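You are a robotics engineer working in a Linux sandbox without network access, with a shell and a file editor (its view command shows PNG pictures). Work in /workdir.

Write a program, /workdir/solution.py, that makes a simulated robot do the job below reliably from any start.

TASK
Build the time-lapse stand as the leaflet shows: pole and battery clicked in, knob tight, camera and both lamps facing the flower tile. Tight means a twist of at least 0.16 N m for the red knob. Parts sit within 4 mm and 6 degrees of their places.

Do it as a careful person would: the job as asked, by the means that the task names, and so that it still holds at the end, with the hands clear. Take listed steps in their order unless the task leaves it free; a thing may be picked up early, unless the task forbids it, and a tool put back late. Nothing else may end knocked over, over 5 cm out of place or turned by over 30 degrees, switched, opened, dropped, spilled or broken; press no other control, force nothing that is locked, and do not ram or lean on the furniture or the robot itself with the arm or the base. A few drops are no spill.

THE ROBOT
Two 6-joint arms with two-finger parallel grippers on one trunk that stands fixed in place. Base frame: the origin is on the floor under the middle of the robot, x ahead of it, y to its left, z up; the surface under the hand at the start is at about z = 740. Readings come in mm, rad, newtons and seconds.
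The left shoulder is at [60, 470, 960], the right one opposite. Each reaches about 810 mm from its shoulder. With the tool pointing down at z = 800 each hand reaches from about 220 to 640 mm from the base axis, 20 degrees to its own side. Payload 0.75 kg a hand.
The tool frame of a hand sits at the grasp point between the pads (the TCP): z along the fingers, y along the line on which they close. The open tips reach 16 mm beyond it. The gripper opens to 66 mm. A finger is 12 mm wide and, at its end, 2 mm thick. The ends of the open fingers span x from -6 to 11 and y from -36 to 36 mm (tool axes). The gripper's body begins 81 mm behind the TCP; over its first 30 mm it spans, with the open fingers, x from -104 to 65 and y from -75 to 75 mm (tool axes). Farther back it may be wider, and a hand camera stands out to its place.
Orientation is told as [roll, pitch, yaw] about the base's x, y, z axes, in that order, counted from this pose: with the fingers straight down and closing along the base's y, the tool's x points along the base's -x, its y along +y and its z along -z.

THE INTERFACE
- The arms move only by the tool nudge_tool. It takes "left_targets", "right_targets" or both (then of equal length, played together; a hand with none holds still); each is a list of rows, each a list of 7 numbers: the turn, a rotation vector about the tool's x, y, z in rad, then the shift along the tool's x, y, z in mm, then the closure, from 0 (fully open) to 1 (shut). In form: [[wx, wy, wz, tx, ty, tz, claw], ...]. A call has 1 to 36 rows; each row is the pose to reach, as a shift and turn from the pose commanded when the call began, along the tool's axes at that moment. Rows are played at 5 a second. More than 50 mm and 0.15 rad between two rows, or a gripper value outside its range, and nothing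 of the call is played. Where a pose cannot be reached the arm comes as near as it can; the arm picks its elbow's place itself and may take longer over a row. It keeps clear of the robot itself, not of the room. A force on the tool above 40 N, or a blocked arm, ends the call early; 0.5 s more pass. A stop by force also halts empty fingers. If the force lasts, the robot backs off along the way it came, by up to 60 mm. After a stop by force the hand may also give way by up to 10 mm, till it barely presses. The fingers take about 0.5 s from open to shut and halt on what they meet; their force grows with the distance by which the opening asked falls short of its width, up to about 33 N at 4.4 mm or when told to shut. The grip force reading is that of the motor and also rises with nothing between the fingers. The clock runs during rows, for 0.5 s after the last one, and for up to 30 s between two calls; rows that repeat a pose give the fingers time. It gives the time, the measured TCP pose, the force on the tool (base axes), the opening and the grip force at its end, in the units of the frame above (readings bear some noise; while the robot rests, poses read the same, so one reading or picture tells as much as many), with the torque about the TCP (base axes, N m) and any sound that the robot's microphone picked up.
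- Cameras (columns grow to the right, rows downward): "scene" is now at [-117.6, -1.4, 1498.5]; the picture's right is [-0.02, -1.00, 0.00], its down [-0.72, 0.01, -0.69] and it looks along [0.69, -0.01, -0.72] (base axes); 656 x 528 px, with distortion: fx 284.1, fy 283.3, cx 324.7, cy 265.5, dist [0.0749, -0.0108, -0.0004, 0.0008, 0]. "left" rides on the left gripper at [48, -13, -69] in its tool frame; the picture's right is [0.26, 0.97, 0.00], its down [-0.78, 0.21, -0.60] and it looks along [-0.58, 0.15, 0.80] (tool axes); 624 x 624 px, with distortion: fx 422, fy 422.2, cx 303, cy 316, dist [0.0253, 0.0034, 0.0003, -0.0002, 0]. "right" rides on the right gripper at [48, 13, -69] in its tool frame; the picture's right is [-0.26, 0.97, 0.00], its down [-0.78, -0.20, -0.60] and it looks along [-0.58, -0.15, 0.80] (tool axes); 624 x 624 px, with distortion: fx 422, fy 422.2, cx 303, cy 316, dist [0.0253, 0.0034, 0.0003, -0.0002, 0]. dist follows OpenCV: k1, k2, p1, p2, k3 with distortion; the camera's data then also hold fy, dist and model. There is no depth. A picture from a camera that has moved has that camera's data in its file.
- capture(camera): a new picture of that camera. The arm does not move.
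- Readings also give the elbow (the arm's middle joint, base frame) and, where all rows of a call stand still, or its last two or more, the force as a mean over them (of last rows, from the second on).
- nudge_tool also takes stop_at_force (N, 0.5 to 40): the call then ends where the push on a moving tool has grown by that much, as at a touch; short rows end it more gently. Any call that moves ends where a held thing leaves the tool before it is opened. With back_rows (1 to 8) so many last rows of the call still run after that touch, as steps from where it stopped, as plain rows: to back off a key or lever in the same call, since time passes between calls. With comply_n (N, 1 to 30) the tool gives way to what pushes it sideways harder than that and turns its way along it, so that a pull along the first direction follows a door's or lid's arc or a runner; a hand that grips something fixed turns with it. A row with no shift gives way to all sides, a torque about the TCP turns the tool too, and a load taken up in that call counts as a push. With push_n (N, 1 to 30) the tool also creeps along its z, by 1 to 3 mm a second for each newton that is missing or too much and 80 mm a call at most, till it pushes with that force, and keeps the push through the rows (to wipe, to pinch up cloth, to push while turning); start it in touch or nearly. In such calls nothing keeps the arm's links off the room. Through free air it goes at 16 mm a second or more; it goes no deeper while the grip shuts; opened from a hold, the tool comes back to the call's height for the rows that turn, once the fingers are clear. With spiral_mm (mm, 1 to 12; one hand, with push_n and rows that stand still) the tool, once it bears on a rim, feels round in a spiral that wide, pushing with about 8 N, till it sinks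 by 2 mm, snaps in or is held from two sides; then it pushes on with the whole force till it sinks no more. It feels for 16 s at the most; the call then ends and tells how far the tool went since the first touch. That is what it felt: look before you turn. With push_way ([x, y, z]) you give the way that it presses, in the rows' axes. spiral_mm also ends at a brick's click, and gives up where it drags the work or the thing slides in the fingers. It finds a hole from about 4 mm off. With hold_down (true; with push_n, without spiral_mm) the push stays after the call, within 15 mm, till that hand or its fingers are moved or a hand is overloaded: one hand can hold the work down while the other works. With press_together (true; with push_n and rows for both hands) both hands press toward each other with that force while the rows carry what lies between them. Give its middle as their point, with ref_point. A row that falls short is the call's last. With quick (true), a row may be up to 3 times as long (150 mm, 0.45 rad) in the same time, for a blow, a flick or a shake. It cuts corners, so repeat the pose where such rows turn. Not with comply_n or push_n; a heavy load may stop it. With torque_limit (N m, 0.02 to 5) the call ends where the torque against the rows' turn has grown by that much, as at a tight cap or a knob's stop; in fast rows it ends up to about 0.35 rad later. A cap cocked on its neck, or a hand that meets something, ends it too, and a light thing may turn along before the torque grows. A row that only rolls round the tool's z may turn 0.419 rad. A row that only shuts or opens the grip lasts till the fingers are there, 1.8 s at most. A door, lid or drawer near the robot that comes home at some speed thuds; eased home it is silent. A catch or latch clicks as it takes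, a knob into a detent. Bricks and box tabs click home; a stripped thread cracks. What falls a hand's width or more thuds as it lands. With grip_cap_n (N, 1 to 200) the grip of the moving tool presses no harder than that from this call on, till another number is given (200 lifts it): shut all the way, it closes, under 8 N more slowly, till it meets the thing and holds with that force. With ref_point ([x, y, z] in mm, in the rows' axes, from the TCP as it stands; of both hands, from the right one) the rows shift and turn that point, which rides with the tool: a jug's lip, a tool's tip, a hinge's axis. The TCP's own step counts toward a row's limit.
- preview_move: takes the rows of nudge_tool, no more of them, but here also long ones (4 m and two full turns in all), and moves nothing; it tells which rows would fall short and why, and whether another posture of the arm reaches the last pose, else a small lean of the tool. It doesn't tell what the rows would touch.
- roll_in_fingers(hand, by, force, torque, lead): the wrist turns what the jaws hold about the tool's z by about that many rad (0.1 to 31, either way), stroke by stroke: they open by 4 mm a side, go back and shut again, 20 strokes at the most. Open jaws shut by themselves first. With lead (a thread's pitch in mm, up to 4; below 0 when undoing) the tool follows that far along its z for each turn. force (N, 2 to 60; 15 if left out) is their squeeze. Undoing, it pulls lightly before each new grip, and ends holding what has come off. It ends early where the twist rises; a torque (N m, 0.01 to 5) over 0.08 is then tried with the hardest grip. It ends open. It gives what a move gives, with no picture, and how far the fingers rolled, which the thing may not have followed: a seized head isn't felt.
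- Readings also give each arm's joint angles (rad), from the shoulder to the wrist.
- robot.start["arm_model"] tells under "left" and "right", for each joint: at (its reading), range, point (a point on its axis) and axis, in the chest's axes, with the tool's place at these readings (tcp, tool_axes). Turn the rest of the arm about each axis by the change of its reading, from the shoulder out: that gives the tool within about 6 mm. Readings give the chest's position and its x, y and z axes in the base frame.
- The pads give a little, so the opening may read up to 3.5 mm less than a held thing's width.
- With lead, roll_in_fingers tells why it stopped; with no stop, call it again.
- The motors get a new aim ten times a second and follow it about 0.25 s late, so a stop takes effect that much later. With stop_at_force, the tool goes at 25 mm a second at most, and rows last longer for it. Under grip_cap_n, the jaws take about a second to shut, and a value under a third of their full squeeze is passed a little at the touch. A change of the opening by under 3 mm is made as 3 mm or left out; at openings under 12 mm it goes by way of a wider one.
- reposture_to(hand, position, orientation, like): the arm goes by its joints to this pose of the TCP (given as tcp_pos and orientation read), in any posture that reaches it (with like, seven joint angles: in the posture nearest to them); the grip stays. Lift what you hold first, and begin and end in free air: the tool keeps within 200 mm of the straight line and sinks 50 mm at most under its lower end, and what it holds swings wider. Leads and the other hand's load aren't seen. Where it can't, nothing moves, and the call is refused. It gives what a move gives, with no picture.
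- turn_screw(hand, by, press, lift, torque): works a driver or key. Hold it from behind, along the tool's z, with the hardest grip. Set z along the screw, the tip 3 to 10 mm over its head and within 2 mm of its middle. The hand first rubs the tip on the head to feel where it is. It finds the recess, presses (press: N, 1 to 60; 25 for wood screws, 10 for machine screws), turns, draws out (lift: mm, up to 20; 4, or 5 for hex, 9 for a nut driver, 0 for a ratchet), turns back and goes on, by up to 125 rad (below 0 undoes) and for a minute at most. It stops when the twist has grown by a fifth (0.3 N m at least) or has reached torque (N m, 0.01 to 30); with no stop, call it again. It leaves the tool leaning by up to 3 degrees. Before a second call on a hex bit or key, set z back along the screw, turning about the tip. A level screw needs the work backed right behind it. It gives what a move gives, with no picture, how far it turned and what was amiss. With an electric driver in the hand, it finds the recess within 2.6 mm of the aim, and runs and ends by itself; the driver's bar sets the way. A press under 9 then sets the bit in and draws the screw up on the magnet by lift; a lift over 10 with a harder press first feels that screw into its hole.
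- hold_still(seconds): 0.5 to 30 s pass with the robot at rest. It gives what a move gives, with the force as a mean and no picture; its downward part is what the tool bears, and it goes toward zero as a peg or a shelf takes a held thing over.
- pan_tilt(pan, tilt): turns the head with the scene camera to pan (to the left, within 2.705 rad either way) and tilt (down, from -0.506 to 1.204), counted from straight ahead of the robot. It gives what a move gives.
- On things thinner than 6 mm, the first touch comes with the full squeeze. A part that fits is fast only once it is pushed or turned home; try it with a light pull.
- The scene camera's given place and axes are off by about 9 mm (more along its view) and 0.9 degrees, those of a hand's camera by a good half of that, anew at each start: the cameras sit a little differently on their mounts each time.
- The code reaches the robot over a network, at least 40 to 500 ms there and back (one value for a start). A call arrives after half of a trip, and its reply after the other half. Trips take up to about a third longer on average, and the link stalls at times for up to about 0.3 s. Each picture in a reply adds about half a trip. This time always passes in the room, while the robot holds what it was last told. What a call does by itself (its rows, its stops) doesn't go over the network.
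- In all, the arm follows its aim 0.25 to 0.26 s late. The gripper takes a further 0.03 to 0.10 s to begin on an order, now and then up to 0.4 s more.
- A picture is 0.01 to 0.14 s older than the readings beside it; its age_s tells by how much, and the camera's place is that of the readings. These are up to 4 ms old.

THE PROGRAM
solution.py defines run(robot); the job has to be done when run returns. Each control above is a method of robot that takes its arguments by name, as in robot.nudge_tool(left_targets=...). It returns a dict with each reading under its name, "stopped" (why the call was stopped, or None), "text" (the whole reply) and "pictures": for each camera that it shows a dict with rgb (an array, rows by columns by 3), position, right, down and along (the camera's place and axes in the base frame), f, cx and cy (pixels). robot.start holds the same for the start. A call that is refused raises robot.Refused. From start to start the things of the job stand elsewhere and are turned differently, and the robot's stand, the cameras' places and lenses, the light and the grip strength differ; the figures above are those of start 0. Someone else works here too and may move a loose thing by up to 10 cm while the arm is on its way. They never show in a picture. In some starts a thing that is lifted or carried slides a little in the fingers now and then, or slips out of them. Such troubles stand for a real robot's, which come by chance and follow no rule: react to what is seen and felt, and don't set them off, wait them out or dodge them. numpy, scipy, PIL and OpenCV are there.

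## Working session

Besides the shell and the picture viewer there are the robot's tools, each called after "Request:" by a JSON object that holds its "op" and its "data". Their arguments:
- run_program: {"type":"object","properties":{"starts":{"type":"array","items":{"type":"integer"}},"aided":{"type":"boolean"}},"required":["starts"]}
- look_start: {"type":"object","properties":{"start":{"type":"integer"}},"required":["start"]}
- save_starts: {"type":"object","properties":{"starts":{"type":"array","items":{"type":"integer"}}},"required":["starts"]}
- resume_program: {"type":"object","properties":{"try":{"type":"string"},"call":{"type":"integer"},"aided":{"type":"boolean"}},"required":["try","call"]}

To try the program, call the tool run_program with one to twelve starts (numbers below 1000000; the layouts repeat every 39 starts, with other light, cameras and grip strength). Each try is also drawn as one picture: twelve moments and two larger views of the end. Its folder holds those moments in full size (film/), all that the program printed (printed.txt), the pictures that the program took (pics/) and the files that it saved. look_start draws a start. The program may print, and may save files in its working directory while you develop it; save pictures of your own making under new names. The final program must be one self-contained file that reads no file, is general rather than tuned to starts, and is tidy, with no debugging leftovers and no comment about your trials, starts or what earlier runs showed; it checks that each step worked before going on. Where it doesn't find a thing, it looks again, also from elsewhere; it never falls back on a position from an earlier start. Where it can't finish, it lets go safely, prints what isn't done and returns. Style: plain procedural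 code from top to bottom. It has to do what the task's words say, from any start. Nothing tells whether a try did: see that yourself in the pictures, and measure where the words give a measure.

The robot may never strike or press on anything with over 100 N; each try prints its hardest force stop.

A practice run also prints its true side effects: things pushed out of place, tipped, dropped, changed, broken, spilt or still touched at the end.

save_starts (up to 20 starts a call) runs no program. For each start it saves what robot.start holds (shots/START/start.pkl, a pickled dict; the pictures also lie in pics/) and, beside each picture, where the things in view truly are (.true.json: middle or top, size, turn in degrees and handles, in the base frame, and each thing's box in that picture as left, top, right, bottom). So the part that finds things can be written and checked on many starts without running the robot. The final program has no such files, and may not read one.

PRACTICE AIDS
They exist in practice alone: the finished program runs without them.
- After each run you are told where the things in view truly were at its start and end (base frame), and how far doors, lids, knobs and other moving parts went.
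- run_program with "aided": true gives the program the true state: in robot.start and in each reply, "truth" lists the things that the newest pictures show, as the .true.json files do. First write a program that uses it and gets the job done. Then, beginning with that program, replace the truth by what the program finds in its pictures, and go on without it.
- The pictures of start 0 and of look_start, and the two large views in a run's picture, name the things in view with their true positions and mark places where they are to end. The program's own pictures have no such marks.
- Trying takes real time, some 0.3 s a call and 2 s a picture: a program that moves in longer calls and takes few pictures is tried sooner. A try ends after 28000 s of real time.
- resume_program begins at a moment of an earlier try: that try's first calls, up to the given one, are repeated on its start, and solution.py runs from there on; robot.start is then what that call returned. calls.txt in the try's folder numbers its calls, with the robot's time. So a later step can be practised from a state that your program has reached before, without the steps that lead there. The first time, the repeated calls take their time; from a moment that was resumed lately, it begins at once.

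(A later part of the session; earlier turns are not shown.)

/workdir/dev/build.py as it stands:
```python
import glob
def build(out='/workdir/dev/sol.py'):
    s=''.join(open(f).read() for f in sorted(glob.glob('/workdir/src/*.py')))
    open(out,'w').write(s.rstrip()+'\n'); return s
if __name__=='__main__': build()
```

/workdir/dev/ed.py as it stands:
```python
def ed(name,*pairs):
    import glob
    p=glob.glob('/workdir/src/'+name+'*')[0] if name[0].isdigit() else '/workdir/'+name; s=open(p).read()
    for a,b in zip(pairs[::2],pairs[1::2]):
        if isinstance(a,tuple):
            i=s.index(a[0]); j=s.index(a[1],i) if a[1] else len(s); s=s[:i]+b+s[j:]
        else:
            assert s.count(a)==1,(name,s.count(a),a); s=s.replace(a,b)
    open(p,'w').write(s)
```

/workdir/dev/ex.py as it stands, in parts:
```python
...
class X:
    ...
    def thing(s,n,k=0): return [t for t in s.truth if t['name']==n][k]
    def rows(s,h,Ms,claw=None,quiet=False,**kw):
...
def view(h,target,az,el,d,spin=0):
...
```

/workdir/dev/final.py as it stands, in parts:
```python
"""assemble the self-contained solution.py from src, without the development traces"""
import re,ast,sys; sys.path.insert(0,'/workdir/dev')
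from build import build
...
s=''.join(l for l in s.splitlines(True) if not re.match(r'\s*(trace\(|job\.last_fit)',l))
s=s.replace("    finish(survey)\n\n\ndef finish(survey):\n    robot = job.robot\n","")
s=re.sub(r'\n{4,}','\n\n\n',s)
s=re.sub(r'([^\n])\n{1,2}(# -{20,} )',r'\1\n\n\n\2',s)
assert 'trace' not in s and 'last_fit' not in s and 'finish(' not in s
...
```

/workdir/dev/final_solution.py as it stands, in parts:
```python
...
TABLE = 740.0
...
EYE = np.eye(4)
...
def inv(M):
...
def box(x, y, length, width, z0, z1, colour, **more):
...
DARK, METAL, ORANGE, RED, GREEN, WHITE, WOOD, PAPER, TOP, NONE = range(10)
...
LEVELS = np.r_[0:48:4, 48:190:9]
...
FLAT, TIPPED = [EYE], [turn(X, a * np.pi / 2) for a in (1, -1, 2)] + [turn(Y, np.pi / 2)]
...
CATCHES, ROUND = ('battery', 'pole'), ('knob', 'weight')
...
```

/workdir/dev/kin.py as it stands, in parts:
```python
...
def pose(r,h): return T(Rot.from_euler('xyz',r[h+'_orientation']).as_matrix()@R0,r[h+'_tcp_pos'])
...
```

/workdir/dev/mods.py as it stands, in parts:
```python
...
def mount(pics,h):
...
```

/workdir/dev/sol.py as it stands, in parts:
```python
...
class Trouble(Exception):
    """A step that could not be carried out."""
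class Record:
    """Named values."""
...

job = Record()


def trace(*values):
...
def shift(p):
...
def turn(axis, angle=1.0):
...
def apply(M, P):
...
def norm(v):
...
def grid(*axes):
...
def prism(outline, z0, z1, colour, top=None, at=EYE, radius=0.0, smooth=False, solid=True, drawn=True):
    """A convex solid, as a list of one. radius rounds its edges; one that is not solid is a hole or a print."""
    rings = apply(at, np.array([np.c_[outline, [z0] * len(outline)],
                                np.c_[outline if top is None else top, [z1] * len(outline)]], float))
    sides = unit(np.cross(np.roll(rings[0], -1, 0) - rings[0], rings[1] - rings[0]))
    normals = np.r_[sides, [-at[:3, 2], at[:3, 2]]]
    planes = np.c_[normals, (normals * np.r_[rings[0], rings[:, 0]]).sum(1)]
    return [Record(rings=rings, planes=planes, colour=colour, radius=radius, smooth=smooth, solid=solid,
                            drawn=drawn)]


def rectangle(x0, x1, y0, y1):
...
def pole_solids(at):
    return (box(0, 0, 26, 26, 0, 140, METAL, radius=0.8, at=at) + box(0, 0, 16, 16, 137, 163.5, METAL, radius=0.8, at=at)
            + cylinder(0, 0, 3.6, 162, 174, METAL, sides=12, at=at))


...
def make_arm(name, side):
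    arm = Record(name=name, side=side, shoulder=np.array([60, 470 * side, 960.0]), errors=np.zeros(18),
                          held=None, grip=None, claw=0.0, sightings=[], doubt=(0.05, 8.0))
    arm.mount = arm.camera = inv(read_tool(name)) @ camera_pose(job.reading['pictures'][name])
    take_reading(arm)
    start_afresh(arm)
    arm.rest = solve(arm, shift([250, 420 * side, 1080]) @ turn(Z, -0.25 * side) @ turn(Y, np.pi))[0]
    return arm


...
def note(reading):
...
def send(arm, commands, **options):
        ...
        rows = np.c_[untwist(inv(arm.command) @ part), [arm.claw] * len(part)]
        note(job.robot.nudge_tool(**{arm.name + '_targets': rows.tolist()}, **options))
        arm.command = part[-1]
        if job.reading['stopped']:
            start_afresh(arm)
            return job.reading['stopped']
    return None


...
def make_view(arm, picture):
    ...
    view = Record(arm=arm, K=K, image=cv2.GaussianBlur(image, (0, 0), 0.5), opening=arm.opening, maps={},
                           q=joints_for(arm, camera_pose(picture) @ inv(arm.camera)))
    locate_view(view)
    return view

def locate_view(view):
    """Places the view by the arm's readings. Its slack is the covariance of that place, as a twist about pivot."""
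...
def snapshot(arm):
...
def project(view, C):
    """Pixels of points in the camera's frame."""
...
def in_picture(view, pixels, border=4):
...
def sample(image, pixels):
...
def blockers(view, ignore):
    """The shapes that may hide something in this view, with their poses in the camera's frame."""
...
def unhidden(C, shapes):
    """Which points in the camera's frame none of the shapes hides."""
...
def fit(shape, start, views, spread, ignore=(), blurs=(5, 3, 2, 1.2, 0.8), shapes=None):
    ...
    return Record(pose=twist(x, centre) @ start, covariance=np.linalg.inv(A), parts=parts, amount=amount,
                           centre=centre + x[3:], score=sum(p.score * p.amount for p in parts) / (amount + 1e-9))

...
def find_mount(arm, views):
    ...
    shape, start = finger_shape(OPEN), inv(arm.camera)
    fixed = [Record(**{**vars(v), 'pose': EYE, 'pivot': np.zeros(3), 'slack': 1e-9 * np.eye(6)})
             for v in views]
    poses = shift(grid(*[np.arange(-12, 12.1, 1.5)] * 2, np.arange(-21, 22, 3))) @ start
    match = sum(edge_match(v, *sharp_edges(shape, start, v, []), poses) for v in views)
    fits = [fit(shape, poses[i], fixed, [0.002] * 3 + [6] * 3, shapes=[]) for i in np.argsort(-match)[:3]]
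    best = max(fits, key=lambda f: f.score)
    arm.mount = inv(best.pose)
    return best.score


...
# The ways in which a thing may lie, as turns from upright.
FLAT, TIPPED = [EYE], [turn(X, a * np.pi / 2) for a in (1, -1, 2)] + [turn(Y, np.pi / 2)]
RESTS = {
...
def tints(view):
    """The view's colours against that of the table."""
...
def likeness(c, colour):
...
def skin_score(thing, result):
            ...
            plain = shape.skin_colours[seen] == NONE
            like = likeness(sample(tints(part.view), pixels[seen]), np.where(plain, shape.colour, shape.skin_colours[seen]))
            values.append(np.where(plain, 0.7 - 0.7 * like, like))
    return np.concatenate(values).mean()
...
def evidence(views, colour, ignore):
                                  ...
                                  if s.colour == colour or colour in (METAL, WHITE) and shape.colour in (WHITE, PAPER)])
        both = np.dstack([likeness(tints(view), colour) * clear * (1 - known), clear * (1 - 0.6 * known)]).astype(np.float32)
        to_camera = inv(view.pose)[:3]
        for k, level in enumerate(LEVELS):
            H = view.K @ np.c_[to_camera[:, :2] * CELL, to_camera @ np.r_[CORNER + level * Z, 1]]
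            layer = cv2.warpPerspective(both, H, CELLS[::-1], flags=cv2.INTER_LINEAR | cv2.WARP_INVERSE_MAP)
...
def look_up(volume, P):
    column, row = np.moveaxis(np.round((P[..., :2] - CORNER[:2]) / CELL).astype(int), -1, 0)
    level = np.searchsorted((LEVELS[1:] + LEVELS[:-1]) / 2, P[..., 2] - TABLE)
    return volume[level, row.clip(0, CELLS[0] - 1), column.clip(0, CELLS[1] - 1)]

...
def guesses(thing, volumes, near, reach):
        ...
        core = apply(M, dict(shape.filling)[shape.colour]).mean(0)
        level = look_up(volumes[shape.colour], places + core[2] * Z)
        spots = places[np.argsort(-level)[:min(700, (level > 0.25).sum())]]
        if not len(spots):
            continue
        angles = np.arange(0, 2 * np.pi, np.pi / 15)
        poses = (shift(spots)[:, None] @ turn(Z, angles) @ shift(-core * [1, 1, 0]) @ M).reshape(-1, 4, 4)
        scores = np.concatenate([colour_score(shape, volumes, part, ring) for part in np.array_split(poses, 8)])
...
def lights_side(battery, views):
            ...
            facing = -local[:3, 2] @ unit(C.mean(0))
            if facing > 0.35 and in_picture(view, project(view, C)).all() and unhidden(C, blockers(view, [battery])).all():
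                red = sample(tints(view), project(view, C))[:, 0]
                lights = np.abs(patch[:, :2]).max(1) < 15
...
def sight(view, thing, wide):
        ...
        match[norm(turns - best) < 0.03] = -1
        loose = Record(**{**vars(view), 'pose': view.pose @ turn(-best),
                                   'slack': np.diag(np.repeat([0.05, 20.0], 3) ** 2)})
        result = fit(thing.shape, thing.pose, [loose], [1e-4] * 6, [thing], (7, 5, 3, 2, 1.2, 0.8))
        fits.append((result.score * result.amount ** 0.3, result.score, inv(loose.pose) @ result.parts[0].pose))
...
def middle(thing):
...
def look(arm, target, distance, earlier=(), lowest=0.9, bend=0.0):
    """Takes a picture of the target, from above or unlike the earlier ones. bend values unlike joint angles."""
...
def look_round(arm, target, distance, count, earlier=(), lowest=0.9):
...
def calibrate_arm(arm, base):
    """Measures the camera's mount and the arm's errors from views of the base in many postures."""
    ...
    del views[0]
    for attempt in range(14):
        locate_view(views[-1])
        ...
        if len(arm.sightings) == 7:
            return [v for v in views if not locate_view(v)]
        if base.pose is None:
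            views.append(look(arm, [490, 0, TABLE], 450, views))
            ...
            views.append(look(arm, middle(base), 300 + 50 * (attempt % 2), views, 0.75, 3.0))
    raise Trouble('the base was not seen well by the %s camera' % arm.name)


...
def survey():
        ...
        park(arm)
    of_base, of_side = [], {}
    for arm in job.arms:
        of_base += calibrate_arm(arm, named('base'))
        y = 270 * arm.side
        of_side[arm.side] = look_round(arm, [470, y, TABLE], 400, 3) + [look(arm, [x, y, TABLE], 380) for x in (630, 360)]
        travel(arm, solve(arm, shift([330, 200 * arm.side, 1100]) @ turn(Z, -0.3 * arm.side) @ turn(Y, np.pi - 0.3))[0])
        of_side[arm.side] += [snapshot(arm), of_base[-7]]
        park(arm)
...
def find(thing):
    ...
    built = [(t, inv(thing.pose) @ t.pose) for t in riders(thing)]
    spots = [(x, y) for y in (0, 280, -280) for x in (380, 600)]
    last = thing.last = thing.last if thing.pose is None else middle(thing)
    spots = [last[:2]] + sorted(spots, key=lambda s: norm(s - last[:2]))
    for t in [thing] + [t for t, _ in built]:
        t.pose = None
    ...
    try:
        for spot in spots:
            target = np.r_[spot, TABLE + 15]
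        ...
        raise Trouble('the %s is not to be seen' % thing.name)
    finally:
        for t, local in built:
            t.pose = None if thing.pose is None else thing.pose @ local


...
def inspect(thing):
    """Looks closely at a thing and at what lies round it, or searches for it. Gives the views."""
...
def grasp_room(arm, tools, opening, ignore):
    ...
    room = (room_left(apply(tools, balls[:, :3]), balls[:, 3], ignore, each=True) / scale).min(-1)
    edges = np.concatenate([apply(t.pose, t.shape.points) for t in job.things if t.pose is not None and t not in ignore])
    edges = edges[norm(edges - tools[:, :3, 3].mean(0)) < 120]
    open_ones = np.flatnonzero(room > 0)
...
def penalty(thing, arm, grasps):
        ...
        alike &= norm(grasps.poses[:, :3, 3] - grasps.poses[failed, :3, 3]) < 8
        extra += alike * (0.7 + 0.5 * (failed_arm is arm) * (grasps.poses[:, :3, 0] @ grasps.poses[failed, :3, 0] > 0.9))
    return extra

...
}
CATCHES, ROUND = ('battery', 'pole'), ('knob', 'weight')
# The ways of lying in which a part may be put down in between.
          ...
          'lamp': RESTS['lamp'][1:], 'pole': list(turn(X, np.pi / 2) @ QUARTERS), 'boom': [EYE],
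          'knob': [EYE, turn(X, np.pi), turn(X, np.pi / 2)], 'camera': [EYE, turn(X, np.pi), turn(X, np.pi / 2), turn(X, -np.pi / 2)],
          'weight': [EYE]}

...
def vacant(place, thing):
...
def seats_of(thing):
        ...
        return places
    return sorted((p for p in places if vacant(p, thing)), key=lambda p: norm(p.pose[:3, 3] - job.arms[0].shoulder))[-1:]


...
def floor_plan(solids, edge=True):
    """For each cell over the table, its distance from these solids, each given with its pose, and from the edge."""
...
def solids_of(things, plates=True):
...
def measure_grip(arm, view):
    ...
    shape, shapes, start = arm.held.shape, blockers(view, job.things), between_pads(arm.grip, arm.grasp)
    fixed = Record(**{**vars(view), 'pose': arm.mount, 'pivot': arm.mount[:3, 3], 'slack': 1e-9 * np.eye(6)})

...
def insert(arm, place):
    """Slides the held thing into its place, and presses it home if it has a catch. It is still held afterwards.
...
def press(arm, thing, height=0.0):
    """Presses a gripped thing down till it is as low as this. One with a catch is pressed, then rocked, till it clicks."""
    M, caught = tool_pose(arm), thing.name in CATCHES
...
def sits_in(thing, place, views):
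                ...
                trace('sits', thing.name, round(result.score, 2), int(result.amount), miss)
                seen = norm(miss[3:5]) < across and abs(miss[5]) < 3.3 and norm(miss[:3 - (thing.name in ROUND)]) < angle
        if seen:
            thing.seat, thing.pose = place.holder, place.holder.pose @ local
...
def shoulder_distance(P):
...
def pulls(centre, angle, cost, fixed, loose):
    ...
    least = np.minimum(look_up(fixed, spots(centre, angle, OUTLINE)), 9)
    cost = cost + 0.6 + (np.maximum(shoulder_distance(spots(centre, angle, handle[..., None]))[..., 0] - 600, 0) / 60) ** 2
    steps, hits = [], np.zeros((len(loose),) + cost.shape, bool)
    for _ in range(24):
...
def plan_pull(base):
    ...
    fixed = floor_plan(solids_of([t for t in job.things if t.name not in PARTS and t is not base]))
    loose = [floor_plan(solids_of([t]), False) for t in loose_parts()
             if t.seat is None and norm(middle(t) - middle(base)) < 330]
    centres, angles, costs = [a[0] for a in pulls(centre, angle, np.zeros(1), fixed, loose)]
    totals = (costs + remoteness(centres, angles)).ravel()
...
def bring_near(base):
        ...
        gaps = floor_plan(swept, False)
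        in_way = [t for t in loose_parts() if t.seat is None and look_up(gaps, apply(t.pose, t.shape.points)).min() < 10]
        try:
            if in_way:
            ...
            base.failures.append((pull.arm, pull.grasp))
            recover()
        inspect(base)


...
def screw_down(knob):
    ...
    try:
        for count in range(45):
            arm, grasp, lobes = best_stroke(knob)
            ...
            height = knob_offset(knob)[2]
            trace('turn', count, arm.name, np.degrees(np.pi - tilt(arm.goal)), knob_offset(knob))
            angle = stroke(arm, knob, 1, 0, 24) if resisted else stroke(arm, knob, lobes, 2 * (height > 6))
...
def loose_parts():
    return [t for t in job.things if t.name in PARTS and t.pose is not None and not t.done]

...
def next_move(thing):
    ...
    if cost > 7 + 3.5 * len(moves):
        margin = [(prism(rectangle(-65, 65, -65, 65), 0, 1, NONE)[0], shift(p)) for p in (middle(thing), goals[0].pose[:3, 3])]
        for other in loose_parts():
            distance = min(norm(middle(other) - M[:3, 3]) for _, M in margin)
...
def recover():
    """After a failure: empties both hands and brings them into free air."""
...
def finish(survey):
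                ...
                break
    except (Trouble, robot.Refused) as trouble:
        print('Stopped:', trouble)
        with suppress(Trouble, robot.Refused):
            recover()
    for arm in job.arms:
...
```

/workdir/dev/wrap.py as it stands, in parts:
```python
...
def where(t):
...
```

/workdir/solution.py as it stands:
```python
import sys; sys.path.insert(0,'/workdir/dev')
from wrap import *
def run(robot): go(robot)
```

```bash
cd /workdir; cat > /tmp/e.py <<'EOF'
import sys; sys.path.insert(0,'/workdir/dev')
from ed import ed
ed('20', """    return [Record(rings=rings, planes=planes, colour=colour, radius=radius, smooth=smooth, solid=solid,
                            drawn=drawn)]""", """    return [Record(rings=rings, planes=planes, colour=colour, radius=radius, smooth=smooth, solid=solid, drawn=drawn)]""",
"""METAL, radius=0.8, at=at) + box(0, 0, 16, 16, 137""", """METAL, radius=0.8, at=at)
            + box(0, 0, 16, 16, 137""")
ed('30', "                          held=None, grip", "                 held=None, grip",
"""        note(job.robot.nudge_tool(**{arm.name + '_targets': rows.tolist()}, **options))
""", """        try:
            note(job.robot.nudge_tool(**{arm.name + '_targets': rows.tolist()}, **options))
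        except job.robot.Refused as refusal:
            raise Trouble('a move of the %s arm was refused: %s' % (arm.name, refusal))
""")
ed('50', "                           q=joints_for", "                  q=joints_for", "                           centre=centre + x[3:]", "                  centre=centre + x[3:]",
"""    fixed = [Record(**{**vars(v), 'pose': EYE, 'pivot': np.zeros(3), 'slack': 1e-9 * np.eye(6)})
             for v in views]
""", """    fixed = [changed(v, pose=EYE, pivot=np.zeros(3), slack=1e-9 * np.eye(6)) for v in views]
""", """    best = max(fits, key=lambda f: f.score)
    arm.mount = inv(best.pose)
    return best.score
""", """    arm.mount = inv(max(fits, key=lambda f: f.score).pose)
""")
ed('10', """job = Record()
""", """def changed(record, **values):
    return Record(**{**vars(record), **values})


job = Record()
""")
ed('60', "FLAT, TIPPED = [EYE], [turn(X, a * np.pi / 2) for a in (1, -1, 2)] + [turn(Y, np.pi / 2)]", "FLAT = [EYE]",
"""            like = likeness(sample(tints(part.view), pixels[seen]), np.where(plain, shape.colour, shape.skin_colours[seen]))
""", """            colours = np.where(plain, shape.colour, shape.skin_colours[seen])
            like = likeness(sample(tints(part.view), pixels[seen]), colours)
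""", """        both = np.dstack([likeness(tints(view), colour) * clear * (1 - known), clear * (1 - 0.6 * known)]).astype(np.float32)
""", """        like = likeness(tints(view), colour)
        both = np.dstack([like * clear * (1 - known), clear * (1 - 0.6 * known)]).astype(np.float32)
""", "for k, level in enumerate(LEVELS):", "for k, height in enumerate(LEVELS):", "CORNER + level * Z, 1]]", "CORNER + height * Z, 1]]",
"""    level = np.searchsorted((LEVELS[1:] + LEVELS[:-1]) / 2, P[..., 2] - TABLE)
    return volume[level,""", """    layer = np.searchsorted((LEVELS[1:] + LEVELS[:-1]) / 2, P[..., 2] - TABLE)
    return volume[layer,""", """        level = look_up(volumes[shape.colour], places + core[2] * Z)
        spots = places[np.argsort(-level)[:min(700, (level > 0.25).sum())]]
        if not len(spots):""", """        like = look_up(volumes[shape.colour], places + core[2] * Z)
        likely = places[np.argsort(-like)[:min(700, (like > 0.25).sum())]]
        if not len(likely):""", "(shift(spots)[:, None]", "(shift(likely)[:, None]",
"""            if facing > 0.35 and in_picture(view, project(view, C)).all() and unhidden(C, blockers(view, [battery])).all():
""", """            seen = in_picture(view, project(view, C)) & unhidden(C, blockers(view, [battery]))
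            if facing > 0.35 and seen.all():
""")
ed('62', """        loose = Record(**{**vars(view), 'pose': view.pose @ turn(-best),
                                   'slack': np.diag(np.repeat([0.05, 20.0], 3) ** 2)})
""", """        loose = changed(view, pose=view.pose @ turn(-best), slack=np.diag(np.repeat([0.05, 20.0], 3) ** 2))
""")
ed('64', """            return [v for v in views if not locate_view(v)]
""", """            break
""", """    raise Trouble('the base was not seen well by the %s camera' % arm.name)
""", """    if len(arm.sightings) < 4:
        raise Trouble('the base was not seen well by the %s camera' % arm.name)
    return views
""", "for attempt in range(14):", "for attempt in range(18):", """    of_base, of_side = [], {}
""", """    of_side = {}
""", "        of_base += calibrate_arm(", "        of_base = calibrate_arm(",
"""        of_side[arm.side] = look_round(arm, [470, y, TABLE], 400, 3) + [look(arm, [x, y, TABLE], 380) for x in (630, 360)]
""", """        views = look_round(arm, [470, y, TABLE], 400, 3) + [look(arm, [x, y, TABLE], 380) for x in (630, 360)]
""", "of_side[arm.side] += [snapshot(arm), of_base[-7]]", "of_side[arm.side] = views + [snapshot(arm), of_base[-7]]")
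ed('66', """    spots = [(x, y) for y in (0, 280, -280) for x in (380, 600)]
    last = thing.last = thing.last if thing.pose is None else middle(thing)
    spots = [last[:2]] + sorted(spots, key=lambda s: norm(s - last[:2]))
""", """    was, thing.last = thing.pose, thing.last if thing.pose is None else middle(thing)
    others = sorted(grid([380, 600], [0, 280, -280]), key=lambda spot: norm(spot - thing.last[:2]))
""", "        for spot in spots:", "        for spot in [thing.last[:2], *others]:", """    finally:
""", """    finally:
        if thing.pose is None and thing.name == 'base':
            thing.pose = was
""")
ed('70', """    edges = np.concatenate([apply(t.pose, t.shape.points) for t in job.things if t.pose is not None and t not in ignore])
""", """    others = [t for t in job.things if t.pose is not None and t not in ignore]
    edges = np.concatenate([apply(t.pose, t.shape.points) for t in others])
""", """        extra += alike * (0.7 + 0.5 * (failed_arm is arm) * (grasps.poses[:, :3, 0] @ grasps.poses[failed, :3, 0] > 0.9))
""", """        same = (failed_arm is arm) & (grasps.poses[:, :3, 0] @ grasps.poses[failed, :3, 0] > 0.9)
        extra += alike * (0.7 + 0.5 * same)
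""")
ed('72', """turn(X, np.pi / 2)], 'camera': [EYE, turn(X, np.pi), turn(X, np.pi / 2), turn(X, -np.pi / 2)],
          'weight': [EYE]}""", """turn(X, np.pi / 2)], 'weight': [EYE],
          'camera': [EYE, turn(X, np.pi), turn(X, np.pi / 2), turn(X, -np.pi / 2)]}""",
"""    return sorted((p for p in places if vacant(p, thing)), key=lambda p: norm(p.pose[:3, 3] - job.arms[0].shoulder))[-1:]
""", """    places.sort(key=lambda p: norm(p.pose[:3, 3] - job.arms[0].shoulder))
    return [p for p in places if vacant(p, thing)][-1:]
""")
ed('80', '''Presses a gripped thing down till it is as low as this. One with a catch is pressed, then rocked, till it clicks.''', '''Presses a gripped thing down till it is this low. One with a catch is pressed, then rocked, till it clicks.''',
"""                seen = norm(miss[3:5]) < across and abs(miss[5]) < 3.3 and norm(miss[:3 - (thing.name in ROUND)]) < angle
""", """                turned = norm(miss[:2] if thing.name == 'weight' else miss[:3])
                seen = norm(miss[3:5]) < across and abs(miss[5]) < 3.3 and turned < angle
""", "Record(**{**vars(view), 'pose': arm.mount, 'pivot': arm.mount[:3, 3], 'slack': 1e-9 * np.eye(6)})", "changed(view, pose=arm.mount, pivot=arm.mount[:3, 3], slack=1e-9 * np.eye(6))")
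ed('72', "CATCHES, ROUND = ('battery', 'pole'), ('knob', 'weight')", "CATCHES = ('battery', 'pole')")
ed('85', """    cost = cost + 0.6 + (np.maximum(shoulder_distance(spots(centre, angle, handle[..., None]))[..., 0] - 600, 0) / 60) ** 2
""", """    distance = shoulder_distance(spots(centre, angle, handle[..., None]))[..., 0]
    cost = cost + 0.6 + (np.maximum(distance - 600, 0) / 60) ** 2
""", """        in_way = [t for t in loose_parts() if t.seat is None and look_up(gaps, apply(t.pose, t.shape.points)).min() < 10]
""", """        in_way = [t for t in loose_parts() if look_up(gaps, apply(t.pose, t.shape.points)).min() < 10]
""", """    loose = [floor_plan(solids_of([t]), False) for t in loose_parts()
             if t.seat is None and norm(middle(t) - middle(base)) < 330]
""", """    loose = [floor_plan(solids_of([t]), False) for t in loose_parts() if norm(middle(t) - middle(base)) < 330]
""", """            recover()
        inspect(base)""", """            recover()
        with suppress(Trouble):
            inspect(base)""")
ed('87', "for count in range(45):", "for _ in range(60):", "trace('turn', count,", "trace('turn', _,")
ed('90', """        margin = [(prism(rectangle(-65, 65, -65, 65), 0, 1, NONE)[0], shift(p)) for p in (middle(thing), goals[0].pose[:3, 3])]
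""", """        margin = [(box(0, 0, 130, 130, 0, 1, NONE)[0], shift(p)) for p in (middle(thing), goals[0].pose[:3, 3])]
""", "t.pose is not None and not t.done]", "t.pose is not None and t.seat is None and not t.done]")
ed('95', """    except (Trouble, robot.Refused) as trouble:
        print('Stopped:', trouble)
        with suppress(Trouble, robot.Refused):
""", """    except Exception as trouble:
        trace('CRASH', __import__('traceback').format_exc())
        print('Stopped:', trouble)
        with suppress(Trouble):
""", "def finish(survey):\n    robot = job.robot\n", "def finish(survey):\n")
ed('dev/final.py', "def finish(survey):\\n    robot = job.robot\\n", "def finish(survey):\\n")
EOF
python /tmp/e.py && python dev/final.py; grep -n "loose_parts()" src/*.py | cut -c1-140
```

```text
2358 lines -> /workdir/dev/final_solution.py
src/85_walking.py:55:    loose = [floor_plan(solids_of([t]), False) for t in loose_parts() if norm(middle(t) - middle(base)) < 330]
src/85_walking.py:117:        in_way = [t for t in loose_parts() if look_up(gaps, apply(t.pose, t.shape.points)).min() < 10]
src/90_steps.py:8:def loose_parts():
src/90_steps.py:37:        for other in loose_parts():
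```

```bash
cd /workdir; ls; ls runs | tail -20; cat dev/full.py; wc -l src/*.py
```

```text
dev
pics
runs
shots
solution.py
src
start0
057_start32
057_start34
057_start4
057_start7
058_start13
058_start2
058_start42
058_start45
058_start47
058_start57
058_start69
058_start77
059_start39
059_start48
059_start50
059_start51
059_start53
059_start54
059_start55
059_start69
import sys; sys.path.insert(0,'/workdir/dev')
from wrap import *
def run(robot): go(robot)
   118 src/10_geometry.py
   161 src/20_shapes.py
   217 src/30_arms.py
   144 src/40_paths.py
   211 src/50_vision.py
   280 src/60_finding.py
    49 src/62_calibrate.py
   143 src/64_survey.py
    90 src/66_tracking.py
   183 src/70_planning.py
    96 src/72_places.py
   276 src/80_handling.py
   128 src/85_walking.py
    78 src/87_screwing.py
   131 src/90_steps.py
    88 src/95_main.py
  2393 total
```

```bash
cd /workdir; python dev/final.py; wc -l dev/final_solution.py; sed -n 1,400p dev/final_solution.py
```

```text
2358 lines -> /workdir/dev/final_solution.py
2358 dev/final_solution.py
"""Builds the time-lapse stand in the order of the leaflet.

The hand cameras find each thing by its colour and measure it by fitting the edges of a shape model.
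A planner chooses arms, grasps and, where one grasp will not do, places to put a part down in between.
Lengths are in mm and angles in rad. A pose is a 4 x 4 matrix.
"""
import re
from contextlib import suppress

import cv2
import numpy as np
from scipy.optimize import least_squares
from scipy.spatial.transform import Rotation

TABLE = 740.0
X, Y, Z = np.eye(3)
EYE = np.eye(4)


class Trouble(Exception):
    """A step that could not be carried out."""


class Record:
    """Named values."""

    def __init__(self, **values):
        vars(self).update(values)


def changed(record, **values):
    return Record(**{**vars(record), **values})


job = Record()


# ---------------------------------------------------------------- geometry

def shift(p):
    p = np.asarray(p, float)
    M = np.tile(EYE, p.shape[:-1] + (1, 1))
    M[..., :3, 3] = p
    return M


def turn(axis, angle=1.0):
    v = np.asarray(axis, float) * np.asarray(angle, float)[..., None]
    M = np.tile(EYE, v.shape[:-1] + (1, 1))
    M[..., :3, :3] = Rotation.from_rotvec(v.reshape(-1, 3)).as_matrix().reshape(v.shape[:-1] + (3, 3))
    return M


def inv(M):
    N = M.copy()
    N[..., :3, :3] = M[..., :3, :3].swapaxes(-1, -2)
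    N[..., :3, 3:] = -N[..., :3, :3] @ M[..., :3, 3:]
    return N


def apply(M, P):
    if np.ndim(P) == 1:
        return M[..., :3, :3] @ P + M[..., :3, 3]
    return P @ M[..., :3, :3].swapaxes(-1, -2) + M[..., None, :3, 3]


def norm(v):
    return np.linalg.norm(v, axis=-1)


def unit(v):
    return v / np.maximum(norm(v), 1e-9)[..., None]


def rotvec(M):
    return Rotation.from_matrix(M[..., :3, :3].reshape(-1, 3, 3)).as_rotvec().reshape(M.shape[:-2] + (3,))


def twist(x, centre=np.zeros(3)):
    """The motion that turns by x[:3] about centre and shifts by x[3:]."""
    return shift(centre + x[..., 3:]) @ turn(x[..., :3]) @ shift(-centre)


def untwist(M, centre=np.zeros(3)):
    return np.concatenate([rotvec(M), apply(M, centre) - centre], -1)


def between(A, B, count):
    """Poses on the straight way from A to B, without A."""
    x = untwist(B @ inv(A), A[:3, 3])
    return twist(np.linspace(0, 1, count + 1)[1:, None] * x, A[:3, 3]) @ A


def level(angle):
    return np.array([np.cos(angle), np.sin(angle), 0])


def heading(M):
    return np.arctan2(M[..., 1, 0], M[..., 0, 0])


def tilt(M):
    return np.arccos(np.clip(M[..., 2, 2], -1, 1))


def grid(*axes):
    return np.stack(np.meshgrid(*axes, indexing='ij'), -1).reshape(-1, len(axes))


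def some(items, count):
    """At most count of the items, evenly spread."""
    return items[np.linspace(0, len(items) - 1, min(count, len(items))).astype(int)]


# ---------------------------------------------------------------- shape models

def prism(outline, z0, z1, colour, top=None, at=EYE, radius=0.0, smooth=False, solid=True, drawn=True):
    """A convex solid, as a list of one. radius rounds its edges; one that is not solid is a hole or a print."""
    rings = apply(at, np.array([np.c_[outline, [z0] * len(outline)],
                                np.c_[outline if top is None else top, [z1] * len(outline)]], float))
    sides = unit(np.cross(np.roll(rings[0], -1, 0) - rings[0], rings[1] - rings[0]))
    normals = np.r_[sides, [-at[:3, 2], at[:3, 2]]]
    planes = np.c_[normals, (normals * np.r_[rings[0], rings[:, 0]]).sum(1)]
    return [Record(rings=rings, planes=planes, colour=colour, radius=radius, smooth=smooth, solid=solid, drawn=drawn)]


def rectangle(x0, x1, y0, y1):
    y0, y1 = sorted((y0, y1))
    return [(x0, y0), (x1, y0), (x1, y1), (x0, y1)]


def box(x, y, length, width, z0, z1, colour, **more):
    return prism(rectangle(x - length / 2, x + length / 2, y - width / 2, y + width / 2), z0, z1, colour, **more)


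def socket(x, y, length, width, wall, z0, z1, colour):
    return [solid for side in (-1, 1) for solid in
            box(x + side * (length + wall) / 2, y, wall, width + 2 * wall, z0, z1, colour)
            + box(x, y + side * (width + wall) / 2, length, wall, z0, z1, colour)]


def cylinder(x, y, r, z0, z1, colour, sides=24, **more):
    a = (np.arange(sides) + 0.5) * 2 * np.pi / sides
    return prism(np.c_[x + r * np.cos(a), y + r * np.sin(a)], z0, z1, colour, smooth=sides > 8, **more)


def outside(shape, P):
    """How far points lie outside a shape, at least; negative inside."""
    return np.maximum.reduceat(P @ shape.planes[:, :3].T - shape.planes[:, 3], shape.first, -1).min(-1)


def hidden(shape, eye, P, pad=0.0):
    """Whether the shape stands between the eye and each point."""
    towards = (P - eye) @ shape.planes[:, :3].T
    t = (shape.planes[:, 3] + pad - shape.planes[:, :3] @ eye) / np.where(np.abs(towards) < 1e-9, 1e-9, towards)
    enters = np.maximum.reduceat(np.where(towards < 0, t, 0), shape.first, 1)
    leaves = np.minimum.reduceat(np.where(towards >= 0, t, 1), shape.first, 1)
    return (np.maximum(enters, 0) < np.minimum(leaves, 1)).any(1)


def edge_points(solid, step):
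    """Rows of point, direction, both face normals, rounding, smoothness and solidity along a solid's edges."""
    N = solid.planes[:, :3]
    k = len(N) - 2
    core = solid.rings - solid.radius * np.array(
        [[np.linalg.solve(N[[(j - 1) % k, j, k + end]], np.ones(3)) for j in range(k)] for end in (0, 1)])
    rows = []
    for j in range(k):
        for a, b, n1, n2, smooth in ((core[0, j], core[0, (j + 1) % k], N[j], N[k], False),
                                     (core[1, j], core[1, (j + 1) % k], N[j], N[k + 1], False),
                                     (core[0, j], core[1, j], N[(j - 1) % k], N[j], solid.smooth)):
            length = norm(b - a)
            count = round(length / step / (1 if length < 80 else 1.6)) or int(solid.smooth and not smooth)
            rows += [np.r_[a + (i + 0.5) / count * (b - a), (b - a) / length, n1 if solid.solid else -n1, n2,
                           solid.radius, smooth, solid.solid] for i in range(count)]
    return rows


def make_shape(solids, step=2.5):
    """Joins solids into a shape: its planes, points on its edges, and coloured points inside it and on it."""
    full = [s for s in solids if s.solid]
    shape = Record(solids=full, planes=np.vstack([s.planes for s in full]),
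                   first=np.cumsum([0] + [len(s.planes) for s in full[:-1]]),
                   corners=np.vstack([s.rings.reshape(-1, 3) for s in full]))
    shape.middle = (shape.corners.min(0) + shape.corners.max(0)) / 2
    shape.half = shape.corners.max(0) - shape.middle

    rows = np.array([row for s in solids if s.drawn for row in edge_points(s, step)])
    n1, n2, radius = rows[:, 6:9], rows[:, 9:12], rows[:, 12]
    cosine = (n1 * n2).sum(1)
    sharp = rows[:, :3] + (radius / (1 + cosine))[:, None] * (n1 + n2)
    a, b, c = [outside(shape, sharp + 0.12 * (u * n1 + v * n2)) < 0 for u, v in ((1, -1), (-1, 1), (1, 1))]
    square = np.abs(cosine) < 0.1
    hollow = square & c & (a ^ b) & (radius == 0)
    n1[hollow & a] *= -1
    n2[hollow & b] *= -1
    keep = (rows[:, 14] == 0) | hollow | ~np.where(square, a | b | c, c)
    shape.points, shape.along, shape.n1, shape.n2 = np.split(rows[keep, :12], 4, 1)
    shape.radius, shape.smooth, shape.hollow = radius[keep], rows[keep, 13] > 0, hollow[keep]

    cells = shape.middle + (2 * np.random.default_rng(0).random((9000, 3)) - 1) * shape.half
    depth = np.maximum.reduceat(cells @ shape.planes[:, :3].T - shape.planes[:, 3], shape.first, 1)
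    colours = np.array([s.colour for s in full])[depth.argmin(1)]
    filling = [(c, cells[(colours == c) & (depth.min(1) < -1)]) for c in set(colours) - {NONE}]
    total = sum(len(P) ** 0.5 for c, P in filling)
    shape.filling = [(c, P[:int(90 * len(P) ** 0.5 / total) + 1]) for c, P in filling if len(P)]
    shape.colour = max(filling, key=lambda f: len(f[1]))[0]

    inside = np.flatnonzero(depth.min(1) < 0)
    owners = [full[i] for i in depth.argmin(1)[inside]]
    faces = np.array([s.planes[(s.planes @ np.r_[p, -1]).argmax()] for s, p in zip(owners, cells[inside])])
    skin = cells[inside] - depth.min(1)[inside, None] * faces[:, :3]
    bare = np.flatnonzero(outside(shape, skin + 0.3 * faces[:, :3]) > 0.1)[:260]
    shape.skin, shape.skin_normals, shape.skin_colours = skin[bare], faces[bare, :3], colours[inside][bare]
    return shape


def pole_solids(at):
    return (box(0, 0, 26, 26, 0, 140, METAL, radius=0.8, at=at)
            + box(0, 0, 16, 16, 137, 163.5, METAL, radius=0.8, at=at)
            + cylinder(0, 0, 3.6, 162, 174, METAL, sides=12, at=at))


DARK, METAL, ORANGE, RED, GREEN, WHITE, WOOD, PAPER, TOP, NONE = range(10)
LAMP_HEAD = shift([0, -9.5, 91]) @ turn(X, 0.44)
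LOBES = np.arange(6) * np.pi / 3
BASE = (box(0, 0, 250, 190, 0, 20, DARK, radius=4) + socket(0, -40, 57.3, 57.3, 4.75, 20, 24, METAL)
        + socket(102, -40, 18.5, 18.5, 4.8, 20, 38, METAL) + socket(-102, -40, 18.5, 18.5, 4.8, 20, 38, METAL)
        + socket(0, 65, 26.5, 26.5, 4.8, 20, 46, METAL) + socket(78, 65, 56.5, 26.5, 4.8, 20, 32, ORANGE))
SHAPES = {
    'base': make_shape(BASE, 3),
    'base with pole': make_shape(BASE + pole_solids(shift([0, 65, 20])), 3),
    'lamp board': make_shape(
        box(0, 0, 190, 240, 0, 6, WOOD) + socket(-45, 70, 26.6, 26.6, 4.8, 6, 20, WOOD)
        + socket(50, 70, 18.6, 18.6, 4.8, 6, 20, WOOD) + socket(50, -10, 18.6, 18.6, 4.8, 6, 20, WOOD), 3),
    'boom board': make_shape(
        box(0, 0, 200, 240, 0, 6, WOOD) + box(30, 70, 10, 40, 6, 17, WOOD) + box(70, 70, 10, 40, 6, 17, WOOD), 3),
    'leaflet': make_shape(
        prism(rectangle(-211, 211, -96, -93), 0, 265, PAPER, top=rectangle(-211, 211, 54, 57))
        + prism(rectangle(-205, 205, -92, 96), 0, 262, NONE, top=rectangle(-205, 205, 57, 70), drawn=False), 4),
    'battery': make_shape(box(0, 0, 56, 26, 0, 36, ORANGE, radius=2), 2),
    'tile': make_shape(box(0, 0, 56, 56, 0, 16, WHITE), 2),
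    'lamp': make_shape(
        box(0, 0, 18, 18, 0, 82.3, DARK, radius=1.2) + box(0, 0, 44, 13.7, -16, 16, DARK, radius=2, at=LAMP_HEAD)
        + box(0, -5.4, 41, 3, -14.5, 14.5, NONE, at=LAMP_HEAD, drawn=False)),
    'pole': make_shape(pole_solids(EYE)),
    'boom': make_shape(
        socket(0, 0, 16.7, 16.7, 7.7, 0, 24, DARK) + prism(rectangle(-11, 11, -81, -9.5), 0, 16, DARK, radius=1)
        + prism(rectangle(-11, 11, 9.5, 66), 0, 9.7, DARK, radius=1) + socket(0, -105, 56.9, 40.9, 4.8, 0, 12, DARK)
        + box(0, -105, 56.9, 40.9, 0, 4.3, DARK) + cylinder(0, -105, 13.4, 4.29, 4.3, DARK, sides=8, solid=False)
        + cylinder(0, 52, 4, 9, 38, METAL, sides=12)),
    'knob': make_shape(
        cylinder(0, 0, 9.3, 0, 12, RED, sides=16) + cylinder(0, 0, 15.8, 11.3, 24.7, RED, radius=1)
        + [s for a in LOBES for s in cylinder(13.7 * np.cos(a), 13.7 * np.sin(a), 5.8, 11.3, 24.7, RED, sides=12,
                                              radius=1)], 2),
    'camera': make_shape(
        box(0, 0, 56, 40, 10, 36, GREEN, radius=3) + cylinder(0, 0, 10.5, 0, 11, DARK)
        + box(0, 0, 50, 34, 27, 36.8, NONE) + box(0, 0, 46, 30, 36.79, 36.8, NONE, solid=False), 2),
    'weight': make_shape(
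        cylinder(0, 0, 19, 0, 20, METAL, sides=32) + cylinder(0, 0, 4.6, 19.99, 20, METAL, sides=12, solid=False), 2),
}
FINGER_SHAPES = {}


def finger_shape(opening):
    """Both fingers in the tool's frame."""
    half = round(opening * 2) / 4
    if half not in FINGER_SHAPES:
        FINGER_SHAPES[half] = make_shape([solid for s in (1, -1) for solid in prism(
            rectangle(-22.8, 22.2, s * (half + 5.9), s * (half + 29.9)), -48.6, 15.8, DARK,
            top=rectangle(-0.5, 9.5, s * half, s * (half + 1.6))) + prism(
            rectangle(-26, 27, s * (half + 6), s * (half + 33)), -64, -44, DARK, drawn=False)], 1.5)
    return FINGER_SHAPES[half]


# ---------------------------------------------------------------- the arms

UPPER_ARM, UPPER_OFFSET, FOREARM, HAND = np.hypot(300, 59.55), np.arctan2(59.55, 300), 300.0, 199.7
LOWEST = np.array([-1.9, -1.2, UPPER_OFFSET + 0.3, -2.3, 0.25, -2.95])
HIGHEST = np.array([1.9, 1.17, 2.85, 2.3, 2.12, 2.95])
# For each joint: how far it sags for each mm of the hand's lever, how far friction holds it back, what that lever adds
# to the friction, and its stiffness.
SAG = np.array([0, 35, 27, 70, 40, 0]) * 1e-6
FRICTION, FRICTION_PER_MM = np.array([2, 0, 7.4, 2.4, 4, 3.8]) * 1e-3, np.array([0, 28, 3, 25, 0, 0]) * 1e-6
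STIFFNESS = np.array([80, 285, 320, 100, 107, 20]) * 1e3
# Spread of the joints' zero points, the shoulder's pose and the hand's pose.
CALIBRATION_SPREAD = np.r_[[0.012] * 3, [0.044] * 3, [0.005] * 3, 8, 5, 1.5, [0.005] * 3, [1.5] * 3]
OPEN = 66.0


def read_tool(name):
    turned = Rotation.from_euler('xyz', job.reading[name + '_orientation']).as_rotvec()
    return shift(job.reading[name + '_tcp_pos']) @ turn(turned) @ turn(Y, np.pi)


def camera_pose(picture):
    M = shift(picture['position'])
    M[:3, :3] = Rotation.from_matrix(np.array([picture['right'], picture['down'], picture['along']]).T).as_matrix()
    return M


def make_arm(name, side):
    arm = Record(name=name, side=side, shoulder=np.array([60, 470 * side, 960.0]), errors=np.zeros(18),
                 held=None, grip=None, claw=0.0, sightings=[], doubt=(0.05, 8.0))
    arm.mount = arm.camera = inv(read_tool(name)) @ camera_pose(job.reading['pictures'][name])
    take_reading(arm)
    start_afresh(arm)
    arm.rest = solve(arm, shift([250, 420 * side, 1080]) @ turn(Z, -0.25 * side) @ turn(Y, np.pi))[0]
    return arm


def chain(arm, q):
    """The elbow's place and the tool's pose as the motors tell them."""
    upper = shift(arm.shoulder) @ turn(Z, q[..., 0]) @ turn(Y, q[..., 1]) @ shift([59.55, 0, 300])
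    wrist = upper @ turn(Y, q[..., 2]) @ shift(FOREARM * Z) @ turn(Z, q[..., 3]) @ turn(Y, q[..., 4])
    return upper[..., :3, 3], wrist @ turn(Z, q[..., 5]) @ shift(HAND * Z)


def joints_for(arm, M):
    """The joint angles at which the motors tell the pose M, with the wrist bent forwards."""
    w = M[..., :3, 3] - HAND * M[..., :3, 2] - arm.shoulder
    waist = np.arctan2(w[..., 1], w[..., 0])
    bend = np.arccos(np.clip((norm(w) ** 2 - UPPER_ARM ** 2 - FOREARM ** 2) / (2 * UPPER_ARM * FOREARM), -1, 1))
    lean = (np.arctan2(norm(w[..., :2]), w[..., 2])
            - np.arctan2(FOREARM * np.sin(bend), UPPER_ARM + FOREARM * np.cos(bend)))
    W = turn(Y, -lean - bend) @ turn(Z, -waist) @ M
    return np.stack([waist, lean - UPPER_OFFSET, bend + UPPER_OFFSET, np.arctan2(W[..., 1, 2], W[..., 0, 2]),
                     tilt(W), np.arctan2(W[..., 2, 1], -W[..., 2, 0])], -1)


def tool_pose(arm, q=None, errors=None):
    """Where the tool truly is at these joint readings, by the arm's calibration."""
    errors = arm.errors if errors is None else errors
    told = chain(arm, (arm.q if q is None else q) + errors[:6])[1]
    return twist(errors[6:12], arm.shoulder) @ told @ twist(errors[12:])


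def solve(arm, M):
    """The joint readings that put the tool truly at M, and how far they keep from their limits."""
    q = joints_for(arm, inv(twist(arm.errors[6:12], arm.shoulder)) @ M @ inv(twist(arm.errors[12:]))) - arm.errors[:6]
    return q, np.minimum(q - LOWEST, HIGHEST - q).min(-1)


def take_reading(arm):
    arm.q = joints_for(arm, read_tool(arm.name))
    arm.opening = job.reading[arm.name + '_width']
    arm.force = np.array(job.reading[arm.name + '_wrist_force'])
    if arm.held is not None:
        arm.held.pose = tool_pose(arm) @ arm.grip
        if arm.opening < 5:
            arm.held.last, arm.held.pose, arm.held = arm.held.pose[:3, 3], None, None


def note(reading):
    job.reading = reading
    if job.catch is not None and re.search(r'^heard.*(snap|click)', reading['text'], re.MULTILINE):
        job.catch.clicked = True
    for arm in job.arms:
        take_reading(arm)


def send(arm, commands, **options):
    """Plays commanded poses as they are. Returns why the robot stopped early, or None."""
    for start in range(0, len(commands), 36):
        part = commands[start:start + 36]
        rows = np.c_[untwist(inv(arm.command) @ part), [arm.claw] * len(part)]
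        try:
            note(job.robot.nudge_tool(**{arm.name + '_targets': rows.tolist()}, **options))
        except job.robot.Refused as refusal:
            raise Trouble('a move of the %s arm was refused: %s' % (arm.name, refusal))
        arm.command = part[-1]
        if job.reading['stopped']:
            start_afresh(arm)
            return job.reading['stopped']
    return None


def start_afresh(arm):
    """After a stop the robot takes the measured pose as the commanded one."""
    arm.command, arm.goal, arm.aim = read_tool(arm.name), tool_pose(arm), arm.q
    arm.way, arm.trim = np.zeros(6), np.zeros(6)


def levers(arm, q, point):
    """How far a point of the tool moves for a turn of each joint."""
    P = apply(chain(arm, q[..., None, :] + 1e-5 * np.eye(7, 6))[1], point)
    return (P[..., :6, :] - P[..., 6:, :]) / 1e-5


def commands_for(arm, q, way):
    """The poses to command so that the joints, moving this way, come to rest at q in spite of sag and friction."""
    lever = -levers(arm, q, -90 * Z)[..., 2]
    return chain(arm, q + arm.trim - SAG * lever + way * (FRICTION + FRICTION_PER_MM * np.abs(lever)))[1]


def play(arm, path, step=35.0, learn=0.0, start=None, coasting=False, **options):
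    """Moves through joint readings, at most step mm a row. In free air it can learn a share of its miss."""
    commands = [arm.command]
    start = arm.aim if start is None else start
    for goal in path:
```

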